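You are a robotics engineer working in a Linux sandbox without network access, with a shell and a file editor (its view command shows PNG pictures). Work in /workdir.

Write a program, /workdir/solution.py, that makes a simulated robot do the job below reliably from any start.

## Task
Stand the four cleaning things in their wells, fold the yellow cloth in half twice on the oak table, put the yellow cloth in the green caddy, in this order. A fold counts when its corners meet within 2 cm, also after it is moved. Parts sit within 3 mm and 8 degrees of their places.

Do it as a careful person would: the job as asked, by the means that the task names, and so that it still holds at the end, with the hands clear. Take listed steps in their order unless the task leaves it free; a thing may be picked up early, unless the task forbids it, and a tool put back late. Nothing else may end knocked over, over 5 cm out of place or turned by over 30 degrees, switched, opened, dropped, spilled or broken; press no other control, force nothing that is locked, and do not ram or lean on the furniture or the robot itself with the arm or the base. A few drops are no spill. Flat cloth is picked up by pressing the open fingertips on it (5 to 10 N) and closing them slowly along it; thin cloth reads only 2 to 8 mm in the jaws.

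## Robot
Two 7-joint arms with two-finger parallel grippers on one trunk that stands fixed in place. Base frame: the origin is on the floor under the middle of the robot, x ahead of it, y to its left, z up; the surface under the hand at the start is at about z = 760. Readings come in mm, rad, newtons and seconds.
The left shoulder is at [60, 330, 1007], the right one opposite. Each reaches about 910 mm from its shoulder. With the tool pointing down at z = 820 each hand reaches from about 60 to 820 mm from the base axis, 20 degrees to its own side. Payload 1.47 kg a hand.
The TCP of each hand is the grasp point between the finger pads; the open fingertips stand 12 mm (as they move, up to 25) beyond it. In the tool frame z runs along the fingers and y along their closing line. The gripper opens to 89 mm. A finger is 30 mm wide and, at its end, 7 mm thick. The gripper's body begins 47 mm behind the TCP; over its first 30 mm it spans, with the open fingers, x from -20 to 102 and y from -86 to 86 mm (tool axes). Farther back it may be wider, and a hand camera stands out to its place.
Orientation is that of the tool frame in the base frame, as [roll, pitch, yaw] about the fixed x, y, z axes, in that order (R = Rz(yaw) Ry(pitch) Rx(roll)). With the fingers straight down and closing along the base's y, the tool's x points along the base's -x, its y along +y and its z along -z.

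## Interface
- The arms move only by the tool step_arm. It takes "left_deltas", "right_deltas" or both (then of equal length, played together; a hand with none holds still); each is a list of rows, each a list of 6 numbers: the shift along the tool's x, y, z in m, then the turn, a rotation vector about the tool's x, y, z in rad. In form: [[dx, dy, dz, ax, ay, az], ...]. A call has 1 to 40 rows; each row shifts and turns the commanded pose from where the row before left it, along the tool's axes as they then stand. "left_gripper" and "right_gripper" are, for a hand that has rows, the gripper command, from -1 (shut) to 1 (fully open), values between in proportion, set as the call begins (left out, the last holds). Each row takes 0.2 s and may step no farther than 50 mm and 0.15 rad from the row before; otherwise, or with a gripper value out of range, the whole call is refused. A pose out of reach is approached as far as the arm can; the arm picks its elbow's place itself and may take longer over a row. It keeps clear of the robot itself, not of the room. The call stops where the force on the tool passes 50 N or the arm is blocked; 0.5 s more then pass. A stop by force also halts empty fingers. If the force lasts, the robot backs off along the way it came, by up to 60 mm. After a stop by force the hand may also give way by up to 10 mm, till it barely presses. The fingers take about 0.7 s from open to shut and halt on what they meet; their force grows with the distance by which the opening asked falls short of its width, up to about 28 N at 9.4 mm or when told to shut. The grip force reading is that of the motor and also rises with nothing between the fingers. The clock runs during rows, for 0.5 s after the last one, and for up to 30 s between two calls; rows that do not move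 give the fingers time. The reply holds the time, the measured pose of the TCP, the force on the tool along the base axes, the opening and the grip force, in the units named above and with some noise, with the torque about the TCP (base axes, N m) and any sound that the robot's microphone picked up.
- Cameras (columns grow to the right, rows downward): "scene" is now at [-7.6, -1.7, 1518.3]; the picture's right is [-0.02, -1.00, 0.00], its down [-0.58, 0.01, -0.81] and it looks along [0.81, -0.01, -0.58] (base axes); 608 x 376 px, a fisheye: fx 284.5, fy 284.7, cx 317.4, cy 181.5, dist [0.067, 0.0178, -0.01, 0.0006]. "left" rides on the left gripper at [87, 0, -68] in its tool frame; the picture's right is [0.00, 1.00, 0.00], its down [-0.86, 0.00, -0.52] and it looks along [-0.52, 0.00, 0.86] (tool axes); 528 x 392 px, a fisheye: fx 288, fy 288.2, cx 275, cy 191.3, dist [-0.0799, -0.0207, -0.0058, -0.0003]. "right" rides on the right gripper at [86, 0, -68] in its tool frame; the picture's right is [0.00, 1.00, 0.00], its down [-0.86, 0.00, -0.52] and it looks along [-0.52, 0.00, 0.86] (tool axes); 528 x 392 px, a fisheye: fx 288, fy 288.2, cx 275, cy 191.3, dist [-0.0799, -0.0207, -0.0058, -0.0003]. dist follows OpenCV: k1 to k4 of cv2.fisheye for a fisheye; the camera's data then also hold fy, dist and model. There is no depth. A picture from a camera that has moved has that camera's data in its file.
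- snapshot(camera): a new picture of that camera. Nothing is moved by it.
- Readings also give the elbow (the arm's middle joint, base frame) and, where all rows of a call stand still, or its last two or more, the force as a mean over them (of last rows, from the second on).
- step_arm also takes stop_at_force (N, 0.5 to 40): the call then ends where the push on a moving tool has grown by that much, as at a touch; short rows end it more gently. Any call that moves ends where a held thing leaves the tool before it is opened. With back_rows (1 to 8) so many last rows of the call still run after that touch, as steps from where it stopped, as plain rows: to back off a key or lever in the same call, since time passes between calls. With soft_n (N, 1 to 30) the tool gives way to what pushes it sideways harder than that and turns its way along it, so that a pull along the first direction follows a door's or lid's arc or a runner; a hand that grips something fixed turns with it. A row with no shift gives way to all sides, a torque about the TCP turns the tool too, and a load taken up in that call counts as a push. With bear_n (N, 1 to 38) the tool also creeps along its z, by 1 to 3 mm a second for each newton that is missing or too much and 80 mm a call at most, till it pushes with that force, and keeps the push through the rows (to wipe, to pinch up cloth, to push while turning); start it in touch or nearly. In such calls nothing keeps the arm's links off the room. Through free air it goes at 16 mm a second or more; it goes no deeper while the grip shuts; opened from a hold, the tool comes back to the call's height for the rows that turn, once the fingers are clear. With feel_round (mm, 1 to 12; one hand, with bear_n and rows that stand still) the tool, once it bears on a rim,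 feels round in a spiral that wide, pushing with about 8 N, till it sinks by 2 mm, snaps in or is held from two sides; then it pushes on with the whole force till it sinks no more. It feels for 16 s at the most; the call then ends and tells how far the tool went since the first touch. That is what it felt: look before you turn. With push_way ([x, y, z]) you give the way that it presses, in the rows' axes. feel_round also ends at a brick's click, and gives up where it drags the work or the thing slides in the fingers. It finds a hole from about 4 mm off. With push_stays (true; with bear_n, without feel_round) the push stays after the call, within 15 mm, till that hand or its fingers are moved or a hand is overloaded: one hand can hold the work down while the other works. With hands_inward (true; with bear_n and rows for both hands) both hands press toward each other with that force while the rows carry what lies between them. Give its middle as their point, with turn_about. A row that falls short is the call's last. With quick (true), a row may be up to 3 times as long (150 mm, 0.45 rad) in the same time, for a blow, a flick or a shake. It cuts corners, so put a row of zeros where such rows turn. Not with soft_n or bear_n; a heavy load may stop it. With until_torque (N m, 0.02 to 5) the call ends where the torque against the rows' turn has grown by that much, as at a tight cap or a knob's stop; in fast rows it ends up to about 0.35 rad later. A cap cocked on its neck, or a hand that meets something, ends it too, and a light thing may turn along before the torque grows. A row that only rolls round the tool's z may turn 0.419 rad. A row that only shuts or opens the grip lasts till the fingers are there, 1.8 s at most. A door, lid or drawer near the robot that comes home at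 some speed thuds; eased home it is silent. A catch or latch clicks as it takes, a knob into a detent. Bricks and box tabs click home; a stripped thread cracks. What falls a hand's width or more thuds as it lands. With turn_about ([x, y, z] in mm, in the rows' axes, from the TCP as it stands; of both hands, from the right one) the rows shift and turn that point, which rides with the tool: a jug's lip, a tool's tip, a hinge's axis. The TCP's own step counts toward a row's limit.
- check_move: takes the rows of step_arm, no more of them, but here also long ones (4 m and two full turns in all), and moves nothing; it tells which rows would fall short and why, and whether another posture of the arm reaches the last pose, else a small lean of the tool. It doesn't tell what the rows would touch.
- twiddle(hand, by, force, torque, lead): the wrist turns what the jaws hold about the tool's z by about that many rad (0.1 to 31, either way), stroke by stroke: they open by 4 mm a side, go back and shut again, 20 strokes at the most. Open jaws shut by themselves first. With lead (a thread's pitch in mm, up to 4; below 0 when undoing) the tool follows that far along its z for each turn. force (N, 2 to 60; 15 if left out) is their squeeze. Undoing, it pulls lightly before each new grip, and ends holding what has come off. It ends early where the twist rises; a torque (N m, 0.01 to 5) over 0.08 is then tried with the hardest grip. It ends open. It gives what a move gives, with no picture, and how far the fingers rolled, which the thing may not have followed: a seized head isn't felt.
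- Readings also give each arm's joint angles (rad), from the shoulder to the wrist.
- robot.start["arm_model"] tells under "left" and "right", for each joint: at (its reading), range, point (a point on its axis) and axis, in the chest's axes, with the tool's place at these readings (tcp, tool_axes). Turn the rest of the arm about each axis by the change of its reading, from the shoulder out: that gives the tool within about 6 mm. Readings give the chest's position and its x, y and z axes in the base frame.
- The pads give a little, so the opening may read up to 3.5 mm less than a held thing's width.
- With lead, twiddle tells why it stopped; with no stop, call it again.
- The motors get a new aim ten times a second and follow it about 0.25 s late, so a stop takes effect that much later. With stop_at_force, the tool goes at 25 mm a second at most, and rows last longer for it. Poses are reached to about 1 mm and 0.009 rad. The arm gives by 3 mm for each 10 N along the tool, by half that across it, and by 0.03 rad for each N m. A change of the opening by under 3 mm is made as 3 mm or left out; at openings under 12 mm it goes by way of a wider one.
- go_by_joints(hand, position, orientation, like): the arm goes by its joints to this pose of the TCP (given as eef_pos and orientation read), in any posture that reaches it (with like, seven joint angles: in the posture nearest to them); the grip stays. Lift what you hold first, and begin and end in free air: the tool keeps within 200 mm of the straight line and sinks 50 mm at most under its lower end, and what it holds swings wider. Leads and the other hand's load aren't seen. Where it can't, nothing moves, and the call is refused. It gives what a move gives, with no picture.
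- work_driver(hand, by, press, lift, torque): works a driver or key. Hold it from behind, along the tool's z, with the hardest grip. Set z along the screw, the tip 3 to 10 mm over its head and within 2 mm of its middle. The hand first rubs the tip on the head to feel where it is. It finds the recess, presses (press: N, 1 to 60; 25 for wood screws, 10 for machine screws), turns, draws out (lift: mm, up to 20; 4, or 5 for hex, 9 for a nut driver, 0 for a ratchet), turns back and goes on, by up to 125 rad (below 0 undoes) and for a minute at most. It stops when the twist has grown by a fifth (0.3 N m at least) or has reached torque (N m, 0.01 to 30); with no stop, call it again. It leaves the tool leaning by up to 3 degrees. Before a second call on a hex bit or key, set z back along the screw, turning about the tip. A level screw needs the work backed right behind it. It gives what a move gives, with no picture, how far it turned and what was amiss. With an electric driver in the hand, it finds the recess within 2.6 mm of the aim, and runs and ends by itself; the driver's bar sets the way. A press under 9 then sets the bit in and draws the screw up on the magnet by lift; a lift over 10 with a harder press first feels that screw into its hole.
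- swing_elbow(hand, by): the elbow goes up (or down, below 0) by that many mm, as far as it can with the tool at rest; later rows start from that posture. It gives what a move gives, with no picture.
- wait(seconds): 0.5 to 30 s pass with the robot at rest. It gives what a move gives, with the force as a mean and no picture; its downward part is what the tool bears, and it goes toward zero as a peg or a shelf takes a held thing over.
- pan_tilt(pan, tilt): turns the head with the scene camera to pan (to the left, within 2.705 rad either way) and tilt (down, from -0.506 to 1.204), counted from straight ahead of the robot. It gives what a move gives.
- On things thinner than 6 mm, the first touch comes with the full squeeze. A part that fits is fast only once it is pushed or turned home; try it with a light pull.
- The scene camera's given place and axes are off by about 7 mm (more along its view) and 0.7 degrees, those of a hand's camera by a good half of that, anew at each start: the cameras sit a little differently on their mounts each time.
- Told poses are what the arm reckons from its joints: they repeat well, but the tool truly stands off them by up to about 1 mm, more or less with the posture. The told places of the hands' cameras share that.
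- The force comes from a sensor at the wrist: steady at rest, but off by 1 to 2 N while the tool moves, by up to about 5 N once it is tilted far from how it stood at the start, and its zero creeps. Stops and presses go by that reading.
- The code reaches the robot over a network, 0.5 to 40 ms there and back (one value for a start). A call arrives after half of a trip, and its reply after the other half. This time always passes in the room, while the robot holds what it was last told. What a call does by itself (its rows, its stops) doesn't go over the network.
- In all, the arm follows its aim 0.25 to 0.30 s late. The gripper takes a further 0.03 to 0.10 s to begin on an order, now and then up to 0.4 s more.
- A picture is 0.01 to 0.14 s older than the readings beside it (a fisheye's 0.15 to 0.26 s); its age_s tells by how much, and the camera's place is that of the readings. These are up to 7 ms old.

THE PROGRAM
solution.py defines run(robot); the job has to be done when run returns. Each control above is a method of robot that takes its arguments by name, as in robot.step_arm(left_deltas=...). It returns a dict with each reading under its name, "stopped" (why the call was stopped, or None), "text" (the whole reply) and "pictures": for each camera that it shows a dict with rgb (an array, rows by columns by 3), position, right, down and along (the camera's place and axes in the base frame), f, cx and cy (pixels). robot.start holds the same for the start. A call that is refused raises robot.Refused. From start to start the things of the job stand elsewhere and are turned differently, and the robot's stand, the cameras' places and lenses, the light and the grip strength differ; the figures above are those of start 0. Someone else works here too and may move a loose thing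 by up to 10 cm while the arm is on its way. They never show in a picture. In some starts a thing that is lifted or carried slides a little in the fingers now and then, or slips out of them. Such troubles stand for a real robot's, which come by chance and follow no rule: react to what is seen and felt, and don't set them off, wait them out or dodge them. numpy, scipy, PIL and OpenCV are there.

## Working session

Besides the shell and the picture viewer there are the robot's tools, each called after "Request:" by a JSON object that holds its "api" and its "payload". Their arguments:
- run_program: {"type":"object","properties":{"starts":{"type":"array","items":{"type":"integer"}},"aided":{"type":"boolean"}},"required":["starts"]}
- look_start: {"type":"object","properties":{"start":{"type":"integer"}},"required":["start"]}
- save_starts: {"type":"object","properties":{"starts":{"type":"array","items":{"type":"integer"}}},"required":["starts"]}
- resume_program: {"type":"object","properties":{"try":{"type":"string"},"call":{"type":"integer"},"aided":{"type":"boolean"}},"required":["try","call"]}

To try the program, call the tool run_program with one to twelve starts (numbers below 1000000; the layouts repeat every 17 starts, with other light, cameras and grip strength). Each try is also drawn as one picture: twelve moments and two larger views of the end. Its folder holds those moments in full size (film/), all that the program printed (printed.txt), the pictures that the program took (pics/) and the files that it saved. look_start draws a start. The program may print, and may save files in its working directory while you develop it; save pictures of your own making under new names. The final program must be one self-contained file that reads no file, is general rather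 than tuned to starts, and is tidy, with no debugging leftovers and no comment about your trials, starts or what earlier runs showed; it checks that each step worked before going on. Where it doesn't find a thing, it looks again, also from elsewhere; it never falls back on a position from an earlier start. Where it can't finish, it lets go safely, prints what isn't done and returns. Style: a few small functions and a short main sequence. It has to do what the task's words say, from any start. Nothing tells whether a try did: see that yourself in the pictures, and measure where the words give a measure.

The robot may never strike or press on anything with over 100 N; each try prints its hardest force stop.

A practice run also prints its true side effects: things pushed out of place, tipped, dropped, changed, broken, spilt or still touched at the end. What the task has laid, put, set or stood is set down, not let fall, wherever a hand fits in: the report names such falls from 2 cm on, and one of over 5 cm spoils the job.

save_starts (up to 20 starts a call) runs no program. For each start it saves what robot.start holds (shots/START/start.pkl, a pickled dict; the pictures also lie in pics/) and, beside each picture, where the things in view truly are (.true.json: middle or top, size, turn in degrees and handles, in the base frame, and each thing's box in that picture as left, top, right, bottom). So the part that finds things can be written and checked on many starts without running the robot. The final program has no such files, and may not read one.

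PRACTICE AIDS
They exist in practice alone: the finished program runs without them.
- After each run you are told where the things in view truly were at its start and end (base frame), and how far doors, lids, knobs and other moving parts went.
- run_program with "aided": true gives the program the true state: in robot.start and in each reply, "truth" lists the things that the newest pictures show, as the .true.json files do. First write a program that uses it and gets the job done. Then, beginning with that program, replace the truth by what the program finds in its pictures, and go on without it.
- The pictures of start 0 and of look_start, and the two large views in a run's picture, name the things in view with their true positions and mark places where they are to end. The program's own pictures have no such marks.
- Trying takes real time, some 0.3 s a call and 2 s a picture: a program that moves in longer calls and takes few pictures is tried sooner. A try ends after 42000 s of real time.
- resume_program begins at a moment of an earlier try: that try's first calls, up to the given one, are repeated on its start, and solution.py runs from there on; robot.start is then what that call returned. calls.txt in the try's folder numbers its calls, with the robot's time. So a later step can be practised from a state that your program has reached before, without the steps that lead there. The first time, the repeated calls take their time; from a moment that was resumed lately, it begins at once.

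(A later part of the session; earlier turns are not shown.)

```bash
cd /workdir; cat src/p1.py src/p2.py
```

```text
"""Stand the cleaning things in their wells, fold the cloth twice and lay it in the caddy.

Lengths are in mm and angles in rad, in the robot's base frame. A hand pose is the vector
(x, y, z, yaw, lean x, lean y); at yaw 0 the hand's camera is on the side toward the robot.
"""
import contextlib
import copy
import itertools
from collections import namedtuple

import cv2
import numpy as np
from numpy import pi
from numpy.linalg import norm
from scipy.optimize import least_squares
from scipy.spatial.transform import Rotation

LEFT, RIGHT = BOTH = ('left', 'right')
SHOULDER = {LEFT: np.array([60., 330, 1007]), RIGHT: np.array([60., -330, 1007])}
CAMERA = np.array([87., 0, -68])     # in the tool's axes
TIP = 24.5                           # the shut fingertips, beyond the TCP
TABLE, TRAY, RIM = 760., 764., 786.  # heights of the table, the caddy's floor and its rim
WELL_ROW = -94.4                     # along the caddy, from its middle

# grip: height of the grip; well: place across the caddy; profile: (height, radius);
# marks: (height, colours seen there), the first one on the top.
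Item = namedtuple('Item', 'name grip well profile marks')
ITEMS = (
    Item('lens brush', 53, -77.2, ((0, 8.8), (1, 9), (40, 8.8), (60, 7), (72, 9.8), (80, 10.5), (87, 8.3), (90, 4.5)),
         ((88, 'dark'), (76, 'dark'), (40, 'red'), (25, 'red'), (10, 'red'))),
    Item('swab tube', 62, -36.4, ((0, 11.8), (1, 12), (74, 12), (75, 12.5), (86, 12.5), (88, 11.5)),
         ((88, 'orange'), (82, 'orange'), (68, 'white'), (40, 'white orange'), (7, 'white'))),
    Item('alcohol bottle', 56, 11.6, ((0, 13.7), (3, 15), (60, 15), (70, 9.5), (89, 9.5), (90, 9.2)),
         ((90, 'white'), (83, 'white'), (55, 'teal brown'), (30, 'teal brown'), (6, 'brown'))),
    Item('screen spray', 78, 66.4, ((0, 17.3), (2, 18), (84, 18), (92, 9.5), (114, 9.5), (116, 8.5)),
         ((116, 'blue'), (106, 'blue'), (76, 'white'), (40, 'white blue'), (7, 'white'))),
)


class Failed(Exception):
    """A step did not work."""


# ---------------------------------------------------------------- geometry

def unit(v):
    return np.asarray(v, float) / norm(v)


def angle(v):
    return np.arctan2(v[1], v[0])


def heading(a):
    return np.stack([np.cos(a), np.sin(a)], -1)


def turned(v, a):
    return np.asarray(v, float) @ np.array([heading(a), heading(a + pi / 2)])


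def wrap(a, low=-pi, period=2 * pi):
    return (a - low) % period + low


def at_height(xy, z):
    xy = np.asarray(xy, float)
    return np.concatenate([xy, (0 * xy[..., 0] + z)[..., None]], -1)


def grid(centre, half, step=1.):
    """The points of a square, indexed by x and y."""
    s = np.arange(-half, half + step / 2, step)
    return np.stack(np.meshgrid(centre[0] + s, centre[1] + s, indexing='ij'), -1)


def peak(score):
    return np.unravel_index(score.argmax(), score.shape)


# ---------------------------------------------------------------- seeing

def colour_masks(rgb):
    """Sorts pixels by their channels' ratios and by their brightness against the table's."""
    r, g, b = cv2.split(cv2.GaussianBlur(rgb, (0, 0), .8) + 2)
    wood = (g < .58 * r) & (b < .36 * g)
    light = np.maximum(r, b) / (np.median(r[wood]) if wood.any() else 90)
    g, b = g / r, b / g
    return dict(
        wood=wood, red=(g < np.where(b > .6, .45, .3)) & (b > .3), orange=(g > .35) & (g < .7) & (b > .2) & (light > .65),
        brown=(g < np.where(b < .6, 1.1, .62)) & (light < .64),
        white=(g > .57) & (g < 1.15) & (b > .62) & (b < 1.25) & (light > .5),
        dark=(g > .55) & (g < 1.2) & (b > .6) & (light < .62) & (light > .06),
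        blue=(g > .9) & (b > 1.25), teal=(g > 1.05) & (b > .8) & (b < 1.3),
        green=(g > 1.2) & (b < .9), yellow=(g > .64) & (g < 1.1) & (b < np.where(light > .62, .55, .42)))


class View:
    """A picture of a hand's camera with that camera's place."""

    def __init__(self, picture, opening):
        self.rgb = picture['rgb'].astype(np.float32)
        self.place = np.array(picture['position'], float)
        u, _, v = np.linalg.svd(np.column_stack([picture[k] for k in ('right', 'down', 'along')]))
        self.axes = u @ v
        self.focal = np.array([picture['f'], picture['fy']])
        self.centre = np.array([picture['cx'], picture['cy']])
        self.angles = np.linspace(0, 1.05, 500)
        self.radii = self.angles * np.polyval([*picture['dist'][::-1], 1], self.angles ** 2)
        rows, columns = np.indices(self.rgb.shape[:2])
        below, aside = rows - self.centre[1] - 28, abs(columns - self.centre[0])
        fingers = (aside < 16 + 1.3 * opening + .6 * below) & ((aside > 1.1 * opening - 8) | (below > 70))
        self.clear = np.uint8(~((below > 0) & fingers | (below > 105)))
        self.masks = colour_masks(self.rgb)
        smooth = cv2.GaussianBlur(self.rgb, (0, 0), .6) + 4
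        self.tone = np.dstack([smooth / smooth.sum(2, keepdims=True), .2 * np.log(smooth.sum(2))])

    def hide(self, points):
        """Leaves out what lies behind these points."""
        cv2.fillConvexPoly(self.clear, cv2.convexHull(np.int32(self.pixels(points).clip(-2000, 2000))), 0)

    def corrected(self, mount):
        """The view with the camera shifted and turned on its mount."""
        view = copy.copy(self)
        view.place = self.place + self.axes @ mount[:3]
        view.axes = self.axes @ Rotation.from_rotvec(mount[3:] / 300).as_matrix()
        return view

    def pixels(self, points):
        v = (points - self.place) @ self.axes
        r = np.hypot(v[..., 0], v[..., 1]) + 1e-9
        bent = np.interp(np.arctan2(r, v[..., 2]), self.angles, self.radii, right=9)
        return v[..., :2] * (bent / r)[..., None] * self.focal + self.centre

    def on_table(self, pixels):
        w = (pixels - self.centre) / self.focal
        r = norm(w, axis=-1, keepdims=True) + 1e-9
        a = np.interp(r, self.radii, self.angles)
        ray = np.concatenate([w * np.sin(a) / r, np.cos(a)], -1) @ self.axes.T
        return self.place[:2] + ray[..., :2] * (TABLE - self.place[2]) / ray[..., 2:]

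    def sample(self, image, points):
        """The values of an image of this view at a two-dimensional array of points."""
        return cv2.remap(np.float32(image), np.float32(self.pixels(points)), None, cv2.INTER_LINEAR)

    def colour(self, names):
        """The mask of the unhidden pixels that have one of the named colours."""
        return np.any([self.masks[name] for name in names.split()], 0) * self.clear

    def map(self, names, xy, z):
        """Where, of a grid of places at one height, the named colours are seen."""
        return self.sample(self.colour(names), at_height(xy, z))


def grain_matches(a, b, centre, half=200):
    """Pairs of pixels at which two views show the same grain of the table."""
    xy = grid(centre, half)
    bare = a.map('wood', xy, TABLE) * b.map('wood', xy, TABLE)
    grain = [v.sample(v.rgb[..., :2].sum(2), at_height(xy, TABLE)) for v in (a, b)]
    grain = [cv2.GaussianBlur(g, (0, 0), 1) / (cv2.GaussianBlur(g, (0, 0), 8) + 5) for g in grain]
    pairs = []
    for i, j in itertools.product(range(40, 2 * half - 40, 24), repeat=2):
        patch = np.s_[i - 24:i + 25, j - 24:j + 25]
        if bare[patch].mean() > .93:
            score = cv2.matchTemplate(grain[1][i - 40:i + 41, j - 40:j + 41], grain[0][patch], cv2.TM_CCOEFF_NORMED)
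            if score.max() > .7:
                pairs.append([a.pixels(at_height(xy[i, j], TABLE)),
                              b.pixels(at_height(xy[i, j] + peak(score) - 16, TABLE))])
    return np.reshape(pairs, (-1, 2, 2))


def fit_mount(views, centre):
    """The error of a camera's mount that makes its views agree on the table's grain."""
    matches = [(a, b, grain_matches(a, b, centre)) for a, b in itertools.combinations(views, 2)]

    def misfit(mount):
        apart = [a.corrected(mount).on_table(m[:, 0]) - b.corrected(mount).on_table(m[:, 1]) for a, b, m in matches]
        return np.concatenate([np.concatenate(apart).ravel(), mount / 4])
    return least_squares(misfit, np.zeros(6), loss='soft_l1', f_scale=.7).x


def edge_strength(view, points, normals, weights, shifts):
    """For each shift of an outline, how strongly the picture changes across it."""
    points = points + at_height(shifts.reshape(-1, 1, 2), 0)
    inner, outer = (view.sample(view.rgb, points + at_height(side * normals, 0)) for side in (-.7, .7))
    change = np.sqrt(norm((inner - outer) * [.6, .8, 1.4], axis=2) + 4)
    return (change @ weights).reshape(shifts.shape[:-1])


def silhouette(view, item, foot):
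    """Points and outward normals of the outline that an upright item shows to a view."""
    height, radius = np.transpose(item.profile)
    z = np.unique(np.r_[np.arange(0, height[-1], 2.), height])
    r, z = np.interp(z, height, radius), z + foot[2]
    scale = (view.place[2] - foot[2]) / (view.place[2] - z)
    middles, radii = (foot - view.place)[:2] * scale[:, None], r * scale
    around = heading(np.linspace(0, 2 * pi, 72, endpoint=False))
    rings = middles[:, None] + radii[:, None, None] * around
    ring, k = np.nonzero((norm(rings[:, :, None] - middles, axis=3) > radii - .02).all(2))
    return at_height(foot[:2] + r[ring, None] * around[k], z[ring]), around[k]


def radius_of(item, height):
    return np.interp(height, *np.transpose(item.profile))


def width_of(item):
    return 2 * item.profile[1][1]


def likeness(view, item, xy, base):
    """For a grid of places, how well a view shows the item's colours there, set off from both sides."""
    toward = view.place[:2] - xy
    toward /= norm(toward, axis=2, keepdims=True) + 1e-9
    aside, marks = turned(toward, pi / 2), []
    for k, (z, names) in enumerate(item.marks):
        r = radius_of(item, z)
        front = xy + (k > 0) * r * toward
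        on, *beside = (view.sample(view.tone, at_height(front + side * max(r + 7, 15) * aside, base + z))
                       for side in (0, 1, -1))
        contrast = norm(beside - on, axis=3).min(0)
        mark = view.map(names, front, base + z) * (contrast / .14).clip(0, 1)
        marks.append(.6 * mark + .4 * cv2.dilate(mark, None))
    ground = np.maximum(*(view.map('wood orange', xy + side * aside, base) for side in (26, -26)))
    return cv2.GaussianBlur(marks[0] ** .5 * np.mean(marks[1:], 0) ** 1.5 * (1 + np.maximum(ground, base > TABLE)) / 2, (0, 0), 1)


def fit_item(views, item, foot, up_to=120, half=8):
    """The foot of an upright item, refined on its outline up to a height."""
    for shifts in (grid((0, 0), half, .8), grid((0, 0), 1.2, .1)):
        outlines = [silhouette(view, item, foot) for view in views]
        strength = sum(edge_strength(view, points, normals, points[:, 2] < foot[2] + up_to, shifts)
                       for view, (points, normals) in zip(views, outlines))
        foot = foot + at_height(shifts[peak(strength)], 0)
    return foot


def find_item(views, item, centre, half, caddy):
    """The foot of an item that stands on the table or in the tray within a square, or None."""
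    xy = grid(centre, half, 2)
    base = np.where(caddy.covers(xy), TRAY, TABLE)
    scores = [likeness(view, item, xy, base) * ~caddy.on_foam(xy) for view in views]
    best = peak(np.sum(np.power(scores, 3), 0))
    seen = [view for view, score in zip(views, scores) if score[best] > .42]
    return fit_item(seen, item, at_height(xy[best], base[best])) if seen else None


def colour_bands(view, item, tcp, heights):
    """How the colour changes along the held item, for each of the heights at which it may be gripped."""
    z = item.profile[-1][0] - np.arange(4, 62)
    front = at_height(tcp[:2] + np.outer(radius_of(item, z), unit((view.place - tcp)[:2])), tcp[2] + z)
    return np.diff(view.sample(cv2.blur(view.tone, (15, 3)), front - np.outer(heights, [0, 0, 1])[:, None]), axis=1)


def grip_height(view, item, tcp, bands):
    """The height at which the item is held now; it may have slid in the jaws since it showed these bands."""
    heights = item.grip + np.arange(-8, 42, .5)
    return heights[(bands * colour_bands(view, item, tcp, heights)).sum((1, 2)).argmax()]


def lying_parts(item, way):
    """Weights, on a grid around a lying item's grip, for its shape against its surroundings, its cap and its body."""
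    length = item.profile[-1][0]
    z, aside = np.moveaxis(turned(grid((0, 0), 90, 2), -way) + [item.grip, 0], -1, 0)
    out = np.maximum(abs(aside) - radius_of(item, z), abs(z - length / 2) - length / 2)
    inside, around, cap, body = (np.float32(part / part.sum()) for part in (
        out < 0, (out > 1) & (out < 8), (out < -2) & (z > length - 14), (out < -2) & (z < 55)))
    return inside - around, cap, body


def find_fallen(views, item, centre, half, caddy):
    """Where within a square an item lies on its side, by its grip, and which way its top points; or None."""
    def share(masks, points):
        seen = sum(view.sample(view.clear, points) for view in views)
        return sum(view.sample(mask * view.clear, points) for view, mask in zip(views, masks)) / np.maximum(seen, 1)
    things = [1 - (view.colour('green yellow') | view.masks['wood'] & ~view.masks['orange']) for view in views]
    dark, cap, body = ([view.colour(names) for view in views] for names in ('dark', item.marks[0][1], item.marks[3][1]))
    xy, ways, scores = grid(centre, half + 90, 2), np.arange(0, 2 * pi, .08), 0
    for base in (TRAY, RIM - 4):
        points = at_height(xy, base + width_of(item) / 2)
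        images = share(things, points) - share(dark, points) * caddy.on_foam(xy), share(cap, points), share(body, points)
        fits = np.array([[cv2.matchTemplate(*pair, cv2.TM_CCORR) for pair in zip(images, lying_parts(item, way))] for way in ways])
        scores = np.maximum(scores, fits[:, 0] * (fits[:, 1] / .8).clip(0, 1) * (fits[:, 2] / .5).clip(0, 1))
    k, i, j = peak(scores)
    return (grid(centre, half, 2)[i, j], ways[k]) if scores[k, i, j] > .56 else None


class Caddy(namedtuple('Caddy', 'middle yaw')):
    """The caddy's place; its yaw points from the wells to the tray."""

    def point(self, along, across=0.):
        return self.middle + turned(np.stack(np.broadcast_arrays(along, across), -1), self.yaw)

    def well(self, item):
        return self.point(WELL_ROW, item.well)

    def covers(self, xy):
        return (abs(turned(xy - self.middle, -self.yaw)) < [126, 96]).all(-1)

    def on_foam(self, xy):
        return self.covers(xy) & ((xy - self.middle) @ heading(self.yaw) < -66)

    def walls(self):
        s = np.linspace(-1, 1, 40)
        return np.concatenate([self.point(u, 94 * s) for u in (-124, -66, 124)] + [self.point(124 * s, v) for v in (-94, 94)])

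    def outline(self):
        """Points and outward normals of the wells' mouths and of the foam around them."""
        around, s = heading(np.linspace(0, 2 * pi, 48, endpoint=False)), np.linspace(-.85, .85, 24)
        points = [self.well(item) + (width_of(item) / 2 + .5) * around for item in ITEMS]
        normals = [around] * len(ITEMS)
        for side in (-1, 1):
            points += [self.point(WELL_ROW + 28.4 * side, 92 * s), self.point(WELL_ROW + 28 * s, 92.4 * side)]
            normals += [heading(self.yaw + a + 0 * s) for a in (0, pi / 2)]
        return at_height(np.concatenate(points), RIM), np.concatenate(normals)


def fit_caddy(views, caddy, half):
    """The caddy's place, refined on the edges that the views show."""
    for half, step in ((half, 1), (1.6, .2)):
        shifts, points = grid((0, 0), half, step), caddy.outline()[0]
        seen = [view.sample(cv2.erode(view.clear, np.ones((9, 9))), points[None])[0] for view in views]
        turns = [Caddy(caddy.point(WELL_ROW) - WELL_ROW * heading(yaw), yaw)
                 for yaw in caddy.yaw + np.arange(-4, 5) * step / 90]
        strength = np.array([sum(edge_strength(view, *c.outline(), weights, shifts)
                                 for view, weights in zip(views, seen)) for c in turns])
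        k, i, j = peak(strength)
        caddy = Caddy(turns[k].middle + shifts[i, j], turns[k].yaw)
    return caddy


def find_caddy(views, centre, half, yaws=np.arange(0, 2 * pi, .05)):
    """The caddy with its middle within a square, or None. A part of it may be hidden."""
    xy, local = grid(centre, half + 172, 4), grid((0, 0), 172, 4)
    green, dark, yellow = (np.mean([v.map(c, xy, RIM) for v in views], 0) for c in ('green', 'dark', 'yellow'))
    foreign = np.mean([v.sample(v.clear, at_height(xy, RIM)) for v in views], 0) - green - dark - yellow
    scores = []
    for yaw in yaws:
        inside, foam = Caddy(0, yaw).covers(local), Caddy(0, yaw).on_foam(local)
        parts = ((green, 2. * (inside & ~foam) - 1), (dark, .5 * foam), (foreign, -1. * inside))
        scores.append(sum(cv2.matchTemplate(seen, np.float32(part), cv2.TM_CCORR) for seen, part in parts))
    k, i, j = peak(np.array(scores))
    if scores[k][i, j] < 400:
        return None
    return fit_caddy(views, Caddy(grid(centre, half, 4)[i, j], yaws[k]), 11)


# ---------------------------------------------------------------- moving

def pose(point, yaw, lean=(0, 0)):
    return np.array([*point, yaw, *lean], float)


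ACROSS = -1.5 * pi  # the yaw that closes along x with the camera on the right
PARKED = {LEFT: (pose((470, 130, 1000), ACROSS), [-.4, .2, .9, 1.8, -.1, 1.3, -1]),
          RIGHT: (pose((540, -560, 1000), -pi), [.3, .4, -.9, 1.6, .3, 1.3, -.6])}


def tool_axes(q):
    leaning = Rotation.from_rotvec([q[5], -q[4], 0]) * Rotation.from_rotvec([0, 0, q[3]])
    return leaning.as_matrix() @ np.diag([-1., 1, -1])


def pose_of(point, axes, near):
    """The pose with these tool axes, its yaw within half a turn of `near`."""
    lean = axes[:2, 2] / (norm(axes[:2, 2]) + 1e-12) * np.arccos(np.clip(-axes[2, 2], -1, 1))
    return pose(point, wrap(-angle(tool_axes(pose(point, 0, lean)).T @ axes[:, 0]), near - pi), lean)


def raised(q, by):
    return q + [0, 0, by, 0, 0, 0]


def azimuth(hand, point):
    return angle(point[:2] - SHOULDER[hand][:2])


def stretch_of(hand, q):
    """How far the wrist is from the shoulder; the arm allows 645 mm."""
    z = tool_axes(q)[:, 2]
    wrist = q[:3] - 247 * z - SHOULDER[hand]
    return np.hypot(wrist @ z, norm(wrist - (wrist @ z) * z) - 76)


def reaching(hand, point, yaw, lean=(0, 0), part=(0, 0, 0), limit=625):
    """The pose that brings a part of the tool to a point, leaning outward if the arm needs it."""
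    for extra in np.arange(0, 1, .02):
        q = pose(point, yaw, lean + extra * heading(azimuth(hand, point)))
        q[:3] -= tool_axes(q) @ part
        if stretch_of(hand, q) < limit:
            break
    return q


class Arms:
    """The robot with its newest readings. A goal is a dict of poses by hand."""

    def __init__(self, robot):
        self.robot, self.state = robot, robot.start
        self.mounts = {hand: np.zeros(6) for hand in BOTH}

    def read(self, hand, name):
        return np.array(self.state[f'{hand}_{name}'], float)

    def pose(self, hand):
        point = self.read(hand, 'eef_pos')
        roll = self.read(hand, 'joint angles')[6] * (1 if hand == LEFT else -1)
        axes = Rotation.from_euler('xyz', self.read(hand, 'orientation')).as_matrix()
        return pose_of(point, axes, azimuth(hand, point) + roll - pi)

    def step(self, rows, opening=None, **options):
        """Plays rows, given by hand, and returns why they were stopped, or None."""
        for hand in rows:
            options[hand + '_deltas'] = np.array(rows[hand], float).tolist()
            if opening is not None:
                options[hand + '_gripper'] = float(np.clip(opening / 44.4 - 1, -1, 1))
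        self.state = self.robot.step_arm(**options)
        return self.state['stopped']

    def stay(self, hands, count=1, **options):
        return self.step({hand: np.zeros((count, 6)) for hand in hands}, **options)

    def attempt(self, *goals, stride=45, **options):
        """Moves straight from goal to goal and returns why that was stopped, or None."""
        hands = list(goals[0])
        way = [np.array([self.pose(hand) for hand in hands])]
        for goal in goals:
            change = np.array([goal[hand] for hand in hands]) - way[-1]
            count = max(1, *norm(change[:, :3], axis=1) / stride, *norm(change[:, 3:], axis=1) / .125)
            way += list(np.linspace(way[-1], way[-1] + change, int(np.ceil(count)) + 1)[1:])
        rows = np.array([[[*tool_axes(a).T @ (b - a)[:3] / 1000,
                           *Rotation.from_matrix(tool_axes(a).T @ tool_axes(b)).as_rotvec()]
                          for a, b in zip(before, after)] for before, after in zip(way, way[1:])])
        for first in range(0, len(rows), 40):
            if self.step(dict(zip(hands, rows[first:first + 40].swapaxes(0, 1))), **options):
                break
        return self.state['stopped']

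    def move(self, *goals, **options):
        """Moves through the goals and makes sure of the last one."""
        for way in (goals, goals[-1:]):
            stopped = self.attempt(*way, **options)
            if stopped and 'left the tool' in stopped:
                stopped = self.attempt(*way, **options)
            if stopped:
                raise Failed(f'the arm was stopped ({stopped})')
            short = max(norm((self.pose(hand) - q)[:3]) for hand, q in goals[-1].items())
            if short < 12:
                return
        raise Failed('a place is out of reach')

    def lift(self, hands, by, **options):
        poses = {hand: raised(self.pose(hand), by) for hand in hands}
        self.move({hand: reaching(hand, q[:3], q[3], q[4:], limit=642) for hand, q in poses.items()}, **options)

    def park(self, hand):
        """Takes a hand aside and gives its arm a posture that is far from the joints' ends."""
        q, joints = PARKED[hand]
        orientation = Rotation.from_matrix(tool_axes(q)).as_euler('xyz').tolist()
        with contextlib.suppress(Failed):
            self.move({hand: q})
        with contextlib.suppress(self.robot.Refused):
            self.state = self.robot.go_by_joints(hand=hand, position=q[:3].tolist(), orientation=orientation, like=joints)

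    def look(self, hand):
        self.robot.wait(seconds=.5)
        picture = self.robot.snapshot(camera=hand)['pictures'][hand]
        return View(picture, self.read(hand, 'grip_width')).corrected(self.mounts[hand])


def viewpoint(hand, xy, z, yaw):
    """The pose whose camera looks nearly straight down from this place."""
    return reaching(hand, at_height(xy, z), yaw, -.4 * heading(yaw), CAMERA)


def survey(arms):
    """Looks over the table from four sides with each hand and calibrates the cameras on that."""
    views = {hand: [] for hand in BOTH}
    arms.lift(BOTH, 60, opening=0)
    for x, y, yaw in ((540, 260, -.5), (590, 230, -pi / 2), (620, 320, -pi), (590, 370, -1.45 * pi)):
        arms.move({LEFT: viewpoint(LEFT, (x, y), 1150, yaw), RIGHT: viewpoint(RIGHT, (x, y - 600), 1150, yaw)})
        for hand in BOTH:
            views[hand].append(arms.look(hand))
    for hand in BOTH:
        arms.mounts[hand] = fit_mount(views[hand], (640, SHOULDER[hand][1] * .9))
    return [view.corrected(arms.mounts[hand]) for hand in BOTH for view in views[hand]]
```

```bash
cd /workdir; cat src/p3.py
```

```text
# ---------------------------------------------------------------- the cleaning things

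CRUISE = 920  # a height that clears all four things with room to spare
LOOKOUTS = tuple(itertools.product((520, 700), (420, 220, 20)))


class Bench:
    """What has been seen of the table: its front edge, its bare part, the caddy, the items' feet and the cloth."""

    def __init__(self, arms):
        self.arms = arms
        self.edge = self.bare = self.lane = self.cloth = self.view = self.caddy = self.feet = None

    def look_over(self):
        views = survey(self.arms)
        self.arms.park(RIGHT)
        self.arms.park(LEFT)
        self.edge = front_edge(views)
        self.bare = bare_strips(views, self.edge)
        self.cloth = (self.edge + 160, -250)
        self.caddy = find_caddy(views, (580, 100), 260) or self.search_caddy()
        self.feet = {item: find_item(views[:4], item, (620, 300), 320, self.caddy) for item in ITEMS}

    def look_down(self, xy, z=1110, yaw=-pi):
        self.arms.move({LEFT: viewpoint(LEFT, xy, z, yaw)}, opening=0)
        return self.arms.look(LEFT)

    def search_caddy(self):
        for place in LOOKOUTS:
            caddy = find_caddy([self.look_down(place)], place, 220)
            if caddy:
                return caddy
        raise Failed('the caddy is nowhere to be seen')

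    def follow_caddy(self, view, doubt=6):
        """Notes where the caddy is now and tells whether it has been moved."""
        before = self.caddy
        found = find_caddy([view], before.middle, 120, before.yaw + np.arange(-10, 11) * .05) or before
        moved = norm(found.point(WELL_ROW) - before.point(WELL_ROW)) > 20
        self.caddy = found if moved else fit_caddy([view], before, doubt)
        return moved

    def look_at_caddy(self, yaw=ACROSS):
        view = self.look_down(self.caddy.point(0), yaw=yaw)
        self.follow_caddy(view)
        return view

    def others(self, item):
        return {other: foot for other, foot in self.feet.items() if other != item and foot is not None}

    def worth(self, item, q):
        """How good a pose is for holding the item, by the room among the others, the reach and the wrist's turn."""
        turn = abs(q[3] + pi - azimuth(LEFT, q))
        excess = max(0, 100 * (turn - 2.8), *(stretch_of(LEFT, raised(q, by)) - 638 for by in (0, 60)))
        return room_for_hand(q, width_of(item) + 20, self.others(item)) - 3 * excess - 2 * turn

    def best_grip(self, item, xy, z, lean):
        """The best of the poses in which the left hand holds the item at this place with this lean."""
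        yaws = azimuth(LEFT, xy) - pi + np.linspace(-2.4, 2.4, 33)
        return max((slanted(xy, z, yaw, lean) for yaw in yaws), key=lambda q: self.worth(item, q))


def slanted(xy, z, yaw, lean):
    """The pose that leans about its closing line, so that its camera rises."""
    return pose((*xy[:2], z), yaw, -lean * heading(yaw))


def room_for_hand(q, opening, feet):
    """The gap that the hand and its line of sight, coming down to this pose, leave to the items on these feet."""
    gaps = [25]
    for item, foot in feet.items():
        axis = foot + np.outer(np.arange(item.profile[-1][0], -100, -8), [0, 0, 1])
        x, y, z = ((axis - q[:3]) @ tool_axes(q)).T
        across = abs(y) - np.interp(-z, [-25, 0, 40], [opening / 2 + 10, opening / 2 + 25, 86])
        along = np.maximum(-20 - x, x - np.where(z < -38, 105, 20))
        gaps.extend((np.hypot(across.clip(0), along.clip(0)) - width_of(item) / 2)[z < 35])
        gaps.append(np.hypot(x[0] - np.clip(x[0], 0, 60), y[0]) / 2)
    return min(gaps)


def above(q, z):
    """The pose at another height, drawn in toward the left shoulder if the arm needs it."""
    q = raised(q, z - q[2])
    while stretch_of(LEFT, q) > 638:
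        q[:2] -= 3 * heading(azimuth(LEFT, q))
    return q


def holds_item(arms):
    return arms.read(LEFT, 'grip_width') > 10


def touch_down(arms, q, **options):
    """Lowers the left hand from above till it touches, and tells whether that is at this pose."""
    arms.move({LEFT: above(q, CRUISE + 30)}, **options)
    if not arms.attempt({LEFT: above(q, q[2] + 28)}, stride=5, stop_at_force=5):
        arms.attempt({LEFT: raised(q, -8)}, stride=2.5, stop_at_force=3)
    return arms.pose(LEFT)[2] < q[2] + 8


def rise(arms):
    q = arms.pose(LEFT)
    arms.move({LEFT: above(q, q[2] + 60)}, {LEFT: above(q, CRUISE + 30)}, stride=25)


def close_on(arms, item, arrived):
    """Shuts the jaws if the hand has arrived, and tells whether the item is between them; if not, withdraws."""
    if arrived:
        arms.stay([LEFT], opening=0)
        if abs(arms.read(LEFT, 'grip_width') - width_of(item) + 1) < 3:
            return True
        arms.stay([LEFT], opening=width_of(item) + 20)
    rise(arms)
    return False


def carry_over(arms, item, start, end):
    """Grips a lying item in one pose and sets it down in another. Tells whether it could be gripped."""
    if not close_on(arms, item, touch_down(arms, start, opening=width_of(item) + 20)):
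        return False
    rise(arms)
    touch_down(arms, end)
    arms.stay([LEFT], opening=width_of(item) + 20)
    rise(arms)
    return True


def over_fallen(bench, xy, yaw, lean=0):
    """The pose with the fingertips on the table or the tray's floor at this place."""
    floor = TRAY if bench.caddy.covers(xy) else TABLE
    return slanted(xy, floor + TIP * np.cos(lean) + 15 * np.sin(abs(lean)), wrap(yaw, azimuth(LEFT, xy) - 2 * pi), lean)


def raise_fallen(bench, item, xy, way):
    """Takes the next of three steps: the item is rolled clear, laid into the tray and set on its foot by a slanting hand."""
    def room(q):
        walls = abs(turned(bench.caddy.walls() - q[:2], -q[3])) - [17, width_of(item) / 2 + 19]
        return min(bench.worth(item, q), walls.max(1).min()) - 8 * norm(q[4:])

    def transfer(xy):
        options = [(over_fallen(bench, xy, way + flip, lean), over_fallen(bench, tray, ready + flip, lean))
                   for flip in (0, pi) for lean in (0, .25, -.25, .5)]
        return max(((min(map(room, poses)), poses) for poses in options), key=lambda option: option[0])

    def rolling(toward):
        return [raised(over_fallen(bench, xy + on * heading(toward), toward + pi), width_of(item) - 4) for on in (-8, 30)]

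    def gain(toward):
        return transfer(xy + 25 * heading(toward))[0] + min(5, *(bench.worth(item, q) for q in rolling(toward)))
    arms, tray = bench.arms, bench.caddy.point(40)
    ready = max(azimuth(LEFT, tray) - pi + np.array([-1.5, -1.1, -.7, .7, 1.1, 1.5]),
                key=lambda yaw: bench.worth(item, over_fallen(bench, tray, yaw, 1)) + yaw / 2)
    gap, poses = transfer(xy)
    if norm(xy - tray) < 25 and abs(wrap(way - ready)) < .3:
        carry_over(arms, item, over_fallen(bench, xy, way, 1), bench.best_grip(item, tray, TRAY + item.grip, 1 - pi / 2))
        arms.park(LEFT)
    elif gap < -3 or not carry_over(arms, item, *poses):
        start, end = rolling(max(np.arange(0, 2 * pi, .4), key=gain))
        touch_down(arms, start, opening=0)
        arms.attempt({LEFT: raised(end, arms.pose(LEFT)[2] - end[2])}, stride=4, bear_n=6)
        rise(arms)


def look_for(bench, item, place):
    """Looks from three sides. Returns where the item is, or None, and which way it points if it lies."""
    views = [bench.look_down(place + 75 * heading(yaw), yaw=yaw) for yaw in (ACROSS, -pi, -pi / 2)]
    for view, (other, foot) in itertools.product(views, bench.others(item).items()):
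        view.hide(silhouette(view, other, foot)[0])
    return find_fallen(views, item, place, 180, bench.caddy) or (find_item(views, item, place, 180, bench.caddy), None)


def locate(bench, item):
    """Searches for an item, from where the hand is, and stands it up if it has fallen. Returns its foot."""
    places = [bench.arms.pose(LEFT)[:2], *LOOKOUTS]
    for _ in range(24):
        place = places.pop(0)
        found, way = look_for(bench, item, place)
        if found is not None and norm(found[:2] - SHOULDER[LEFT][:2]) < 820:
            if norm(found[:2] - place) > 100:
                places.insert(0, found[:2])
            elif way is None:
                return found
            else:
                bench.look_at_caddy(-pi)
                raise_fallen(bench, item, found, way)
                places = [found, bench.caddy.point(40), *LOOKOUTS]
        if not places:
            raise Failed(f'the {item.name} is nowhere to be seen')
    raise Failed(f'the {item.name} cannot be stood up')


def pick_item(bench, item):
    """Grips the item where it stands now and lifts it. Returns the hand's lean and the item's colour bands."""
    def grips(lean):
        return [bench.best_grip(item, xy, z + item.grip, lean) for xy, z in ((foot, foot[2]), (bench.caddy.well(item), TRAY))]
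    arms = bench.arms
    for _ in range(6):
        if bench.feet[item] is None:
            bench.feet[item] = locate(bench, item)
        foot = bench.feet[item]
        lean = max((0, .15, .3, .45), key=lambda lean: sum(bench.worth(item, q) for q in grips(lean)) - 30 * lean)
        grip = grips(lean)[0]
        arms.move({LEFT: above(grip, CRUISE)}, opening=width_of(item) + 20)
        bench.feet[item] = seen = find_item([arms.look(LEFT)], item, foot, 120, bench.caddy)
        if seen is None or norm(seen - foot) > 8:
            continue
        grip[:3] += seen - foot
        arms.move({LEFT: above(grip, seen[2] + item.profile[-1][0] + 35)})
        if close_on(arms, item, not arms.attempt({LEFT: grip}, stride=5, stop_at_force=8)):
            view, tcp = arms.look(LEFT), arms.pose(LEFT)[:3]
            arms.move({LEFT: raised(grip, 40)}, {LEFT: above(grip, CRUISE + item.grip)}, stride=30)
            if holds_item(arms):
                return lean, colour_bands(view, item, tcp, [tcp[2] - seen[2]])
    raise Failed(f'the {item.name} cannot be picked up')


def insert_item(bench, item, lean, bands):
    """Lowers the held item into its well, aiming by one picture of both, and lets go. Tells whether that worked."""
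    arms, hang = bench.arms, np.array([0, 0, item.grip])

    def carrying(xy, z):
        return {LEFT: above(slanted(xy[:2] + hang[:2], 0, yaw, lean), z + hang[2])}

    def look_past_item(doubt):
        view, tcp = arms.look(LEFT), arms.pose(LEFT)[:3]
        foot = fit_item([view], item, tcp - [*hang[:2], grip_height(view, item, tcp, bands)], 25, doubt - 2)
        view.hide(silhouette(view, item, foot)[0])
        return bench.follow_caddy(view, doubt), tcp - foot

    for miss in ((0, 0), (0, 0), (1, 0), (0, -1), (-1, 0), (0, 1), (0, 0), (2, 0), (-2, 0)):
        yaw = bench.best_grip(item, bench.caddy.well(item), TRAY + item.grip, lean)[3]
        arms.move(carrying(bench.caddy.point(-40), CRUISE))
        hang = look_past_item(6)[1]
        if not holds_item(arms):
            return False
        arms.attempt(*(carrying(bench.caddy.well(item), z) for z in (CRUISE, RIM + 14)), stride=30)
        moved, hang = look_past_item(2)
        aim = bench.caddy.well(item) + turned(miss, yaw)
        if holds_item(arms) and not moved and norm(arms.pose(LEFT)[:2] - aim) < 30:
            arms.attempt(carrying(aim, RIM + 8), carrying(aim, TRAY - 5), stride=2.5, stop_at_force=4)
            if arms.pose(LEFT)[2] < TRAY + hang[2] + 6:
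                arms.stay([LEFT], opening=width_of(item) + 14)
                rise(arms)
                return True
        arms.move(carrying(arms.pose(LEFT), CRUISE))
    arms.move(carrying(bench.feet[item], CRUISE))
    raise Failed(f'the {item.name} does not go into its well')


def in_well(bench, item, enough):
    """Tells whether the item is seen in its well from any, or all, of three sides."""
    views = (bench.look_at_caddy(yaw) for yaw in (-pi, ACROSS, -pi / 2))
    return enough(likeness(view, item, grid(bench.caddy.well(item), 12, 2), TRAY).max() > .27 for view in views)


def stand_item(bench, item):
    for _ in range(3):
        seated = insert_item(bench, item, *pick_item(bench, item))
        if in_well(bench, item, any if seated else all):
            bench.feet[item] = at_height(bench.caddy.well(item), TRAY)
            return
        bench.feet[item] = None
    raise Failed(f'the {item.name} does not stay in its well')


def stand_items(bench):
    """Stands the items in their wells, from the well nearest to the left shoulder outward."""
    for item in sorted(ITEMS, key=lambda item: norm(bench.caddy.well(item) - SHOULDER[LEFT][:2])):
        stand_item(bench, item)
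    bench.arms.park(LEFT)
```

```bash
cd /workdir; cat src/p4.py src/p6.py
```

```text
# ---------------------------------------------------------------- seeing the cloth

SIDE = 292  # of the cloth
WAY = {LEFT: 1, RIGHT: -1}  # the way round an outline from each hand's far corner toward the robot
Box = namedtuple('Box', 'middle yaw size')


def outline_in(view, centre, half=280, z=TABLE + 2):
    """The outline of the cloth within a square, counterclockwise, or None."""
    xy = grid(centre, half)
    mask = cv2.morphologyEx(np.uint8(view.map('yellow', xy, z) > .5), cv2.MORPH_OPEN, np.ones((5, 5)))
    contours = cv2.findContours(mask, cv2.RETR_EXTERNAL, cv2.CHAIN_APPROX_NONE)[0]
    contours = [c for c in contours if cv2.contourArea(c) > 10 * half]
    if not contours:
        return None
    columns, rows = max(contours, key=cv2.contourArea)[:, 0].T
    return xy[rows, columns]


def middle_of(outline):
    moments = cv2.moments(np.float32(outline))
    return np.array([moments['m10'], moments['m01']]) / moments['m00']


def outermost(outline, direction):
    return outline[(outline @ heading(direction)).argmax()]


def box_of(outline):
    """The rectangle around an outline; its yaw is that of the side nearest to x."""
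    middle, _, degrees = cv2.minAreaRect(np.float32(outline))
    yaw = wrap(np.radians(degrees), -pi / 4, pi / 2)
    return Box(np.array(middle), yaw, np.ptp(turned(outline, -yaw), axis=0))


def outline_from(outline, corner, way, length):
    """The piece of an outline that leaves a corner this way round."""
    run = outline[(norm(outline - corner, axis=1).argmin() + way * np.arange(90)) % len(outline)]
    return run[norm(run - corner, axis=1) < length]


def side_from(outline, corner, way):
    """A corner set onto the side that leaves it this way round, and that side's direction."""
    run = outline_from(outline, corner, way, 66)[8:]
    along = np.linalg.svd(run - run.mean(0))[2][0]
    along *= np.sign(along @ (run.mean(0) - corner))
    return run.mean(0) + along * (along @ (corner - run.mean(0))), along


def near_corners(view, outline):
    """The flat cloth's near corners by hand, each set onto its hem, and the direction away from that hem."""
    corners = {hand: outermost(outline, WAY[hand] * .75 * pi) for hand in BOTH}
    leftward = unit(corners[LEFT] - corners[RIGHT])
    onward, steps = turned(leftward, -pi / 2), np.arange(-7, 7, .25)
    yellowness = cv2.GaussianBlur(view.rgb @ [-.5, 1, -.6], (0, 0), 1)
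    for hand in BOTH:
        hem = corners[hand] - np.outer(np.arange(5, 22), WAY[hand] * leftward)
        across = view.sample(yellowness, at_height(hem + steps[:, None, None] * onward, TABLE + 2)).mean(1)
        corners[hand] = corners[hand] + steps[np.gradient(across).argmax()] * onward
    return corners, turned(unit(corners[LEFT] - corners[RIGHT]), -pi / 2)


def covered_hem(outline, corner, way):
    """The direction in which the hem leaves the corner, if it runs under a pleat right away, else None."""
    run = outline_from(outline, corner, -way, 44) - corner
    aside = abs(run @ turned(unit(run[-1]), pi / 2))
    return unit(run[aside.argmax()]) if aside.max() > 6.5 else None


def has_flap(view, outline):
    """Tells by the shadows within the folded cloth's outline whether a part of it lies turned over."""
    xy = grid(middle_of(outline), 80)
    shade = np.log(cv2.GaussianBlur(view.sample(view.rgb.sum(2), at_height(xy, TABLE + 8)), (0, 0), 1.5) + 1)
    within = cv2.erode(np.uint8(view.map('yellow', xy, TABLE + 2) > .5), np.ones((41, 41)), borderValue=0)
    return np.sum(np.hypot(*np.gradient(shade)) * within > .042) > 300


def heap_corners(outline):
    """The corners at the two ends of the heap's open hem, by the hand that is to take them."""
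    right = outermost(outline, -2.1)
    return {LEFT: outermost(outline, angle(right - middle_of(outline)) + 2.6), RIGHT: right}


def front_edge(views):
    """The x of the table's front edge."""
    xy = grid((450, -230), 220)
    wood = sum(view.map('wood', xy, TABLE) for view in views)
    seen = sum(view.sample(view.clear, at_height(xy, TABLE)) for view in views)
    return xy[(np.median(wood / (seen + .1), axis=1) > .5).argmax(), 0, 0] - .5


def bare_strips(views, edge):
    """The values of y at which the table holds nothing but the cloth, as far in as the cloth needs."""
    xy = grid((edge + 150, -280), 440, 2)[152:290]
    bare = np.max([view.map('wood yellow orange', xy, TABLE) for view in views], 0)
    return xy[0, cv2.medianBlur(bare, 5).min(0) > .4, 1]


# ---------------------------------------------------------------- the job

STEPS = (('finding the things', Bench.look_over),
         ('standing the cleaning things in their wells', stand_items),
         ('spreading the cloth', spread),
         ('the first fold', fold_once),
         ('the second fold', fold_again),
         ('putting the cloth in the caddy', put_in_caddy))


def let_go(bench):
    """Sets down on the table whatever the hands still hold, and lifts them."""
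    arms = bench.arms
    poses = {hand: arms.pose(hand) for hand in BOTH
             if arms.read(hand, 'grip_width') > 1.2 and arms.read(hand, 'gripper_force') > 12}
    if poses:
        inward = max(max(0, bench.edge + 40 - q[0]) * (q[2] > CRUISE) for q in poses.values())
        over = {hand: q + [inward, 0, 0, 0, 0, 0] for hand, q in poses.items()}
        arms.attempt(over)
        arms.attempt({hand: raised(q, TABLE + 8 - tips_of(q)[2]) for hand, q in over.items()}, stride=15, stop_at_force=4)
        arms.stay(poses, opening=55)
    for hand in BOTH:
        arms.attempt({hand: raised(arms.pose(hand), max(0, 980 - arms.pose(hand)[2]))})


def run(robot):
    bench = Bench(Arms(robot))
    for k, (_, step) in enumerate(STEPS):
        try:
            step(bench)
        except (Failed, robot.Refused) as trouble:
            print(f'Not done: {", ".join(name for name, _ in STEPS[k:])} ({trouble}).')
            let_go(bench)
            return
    print('Done.')
```

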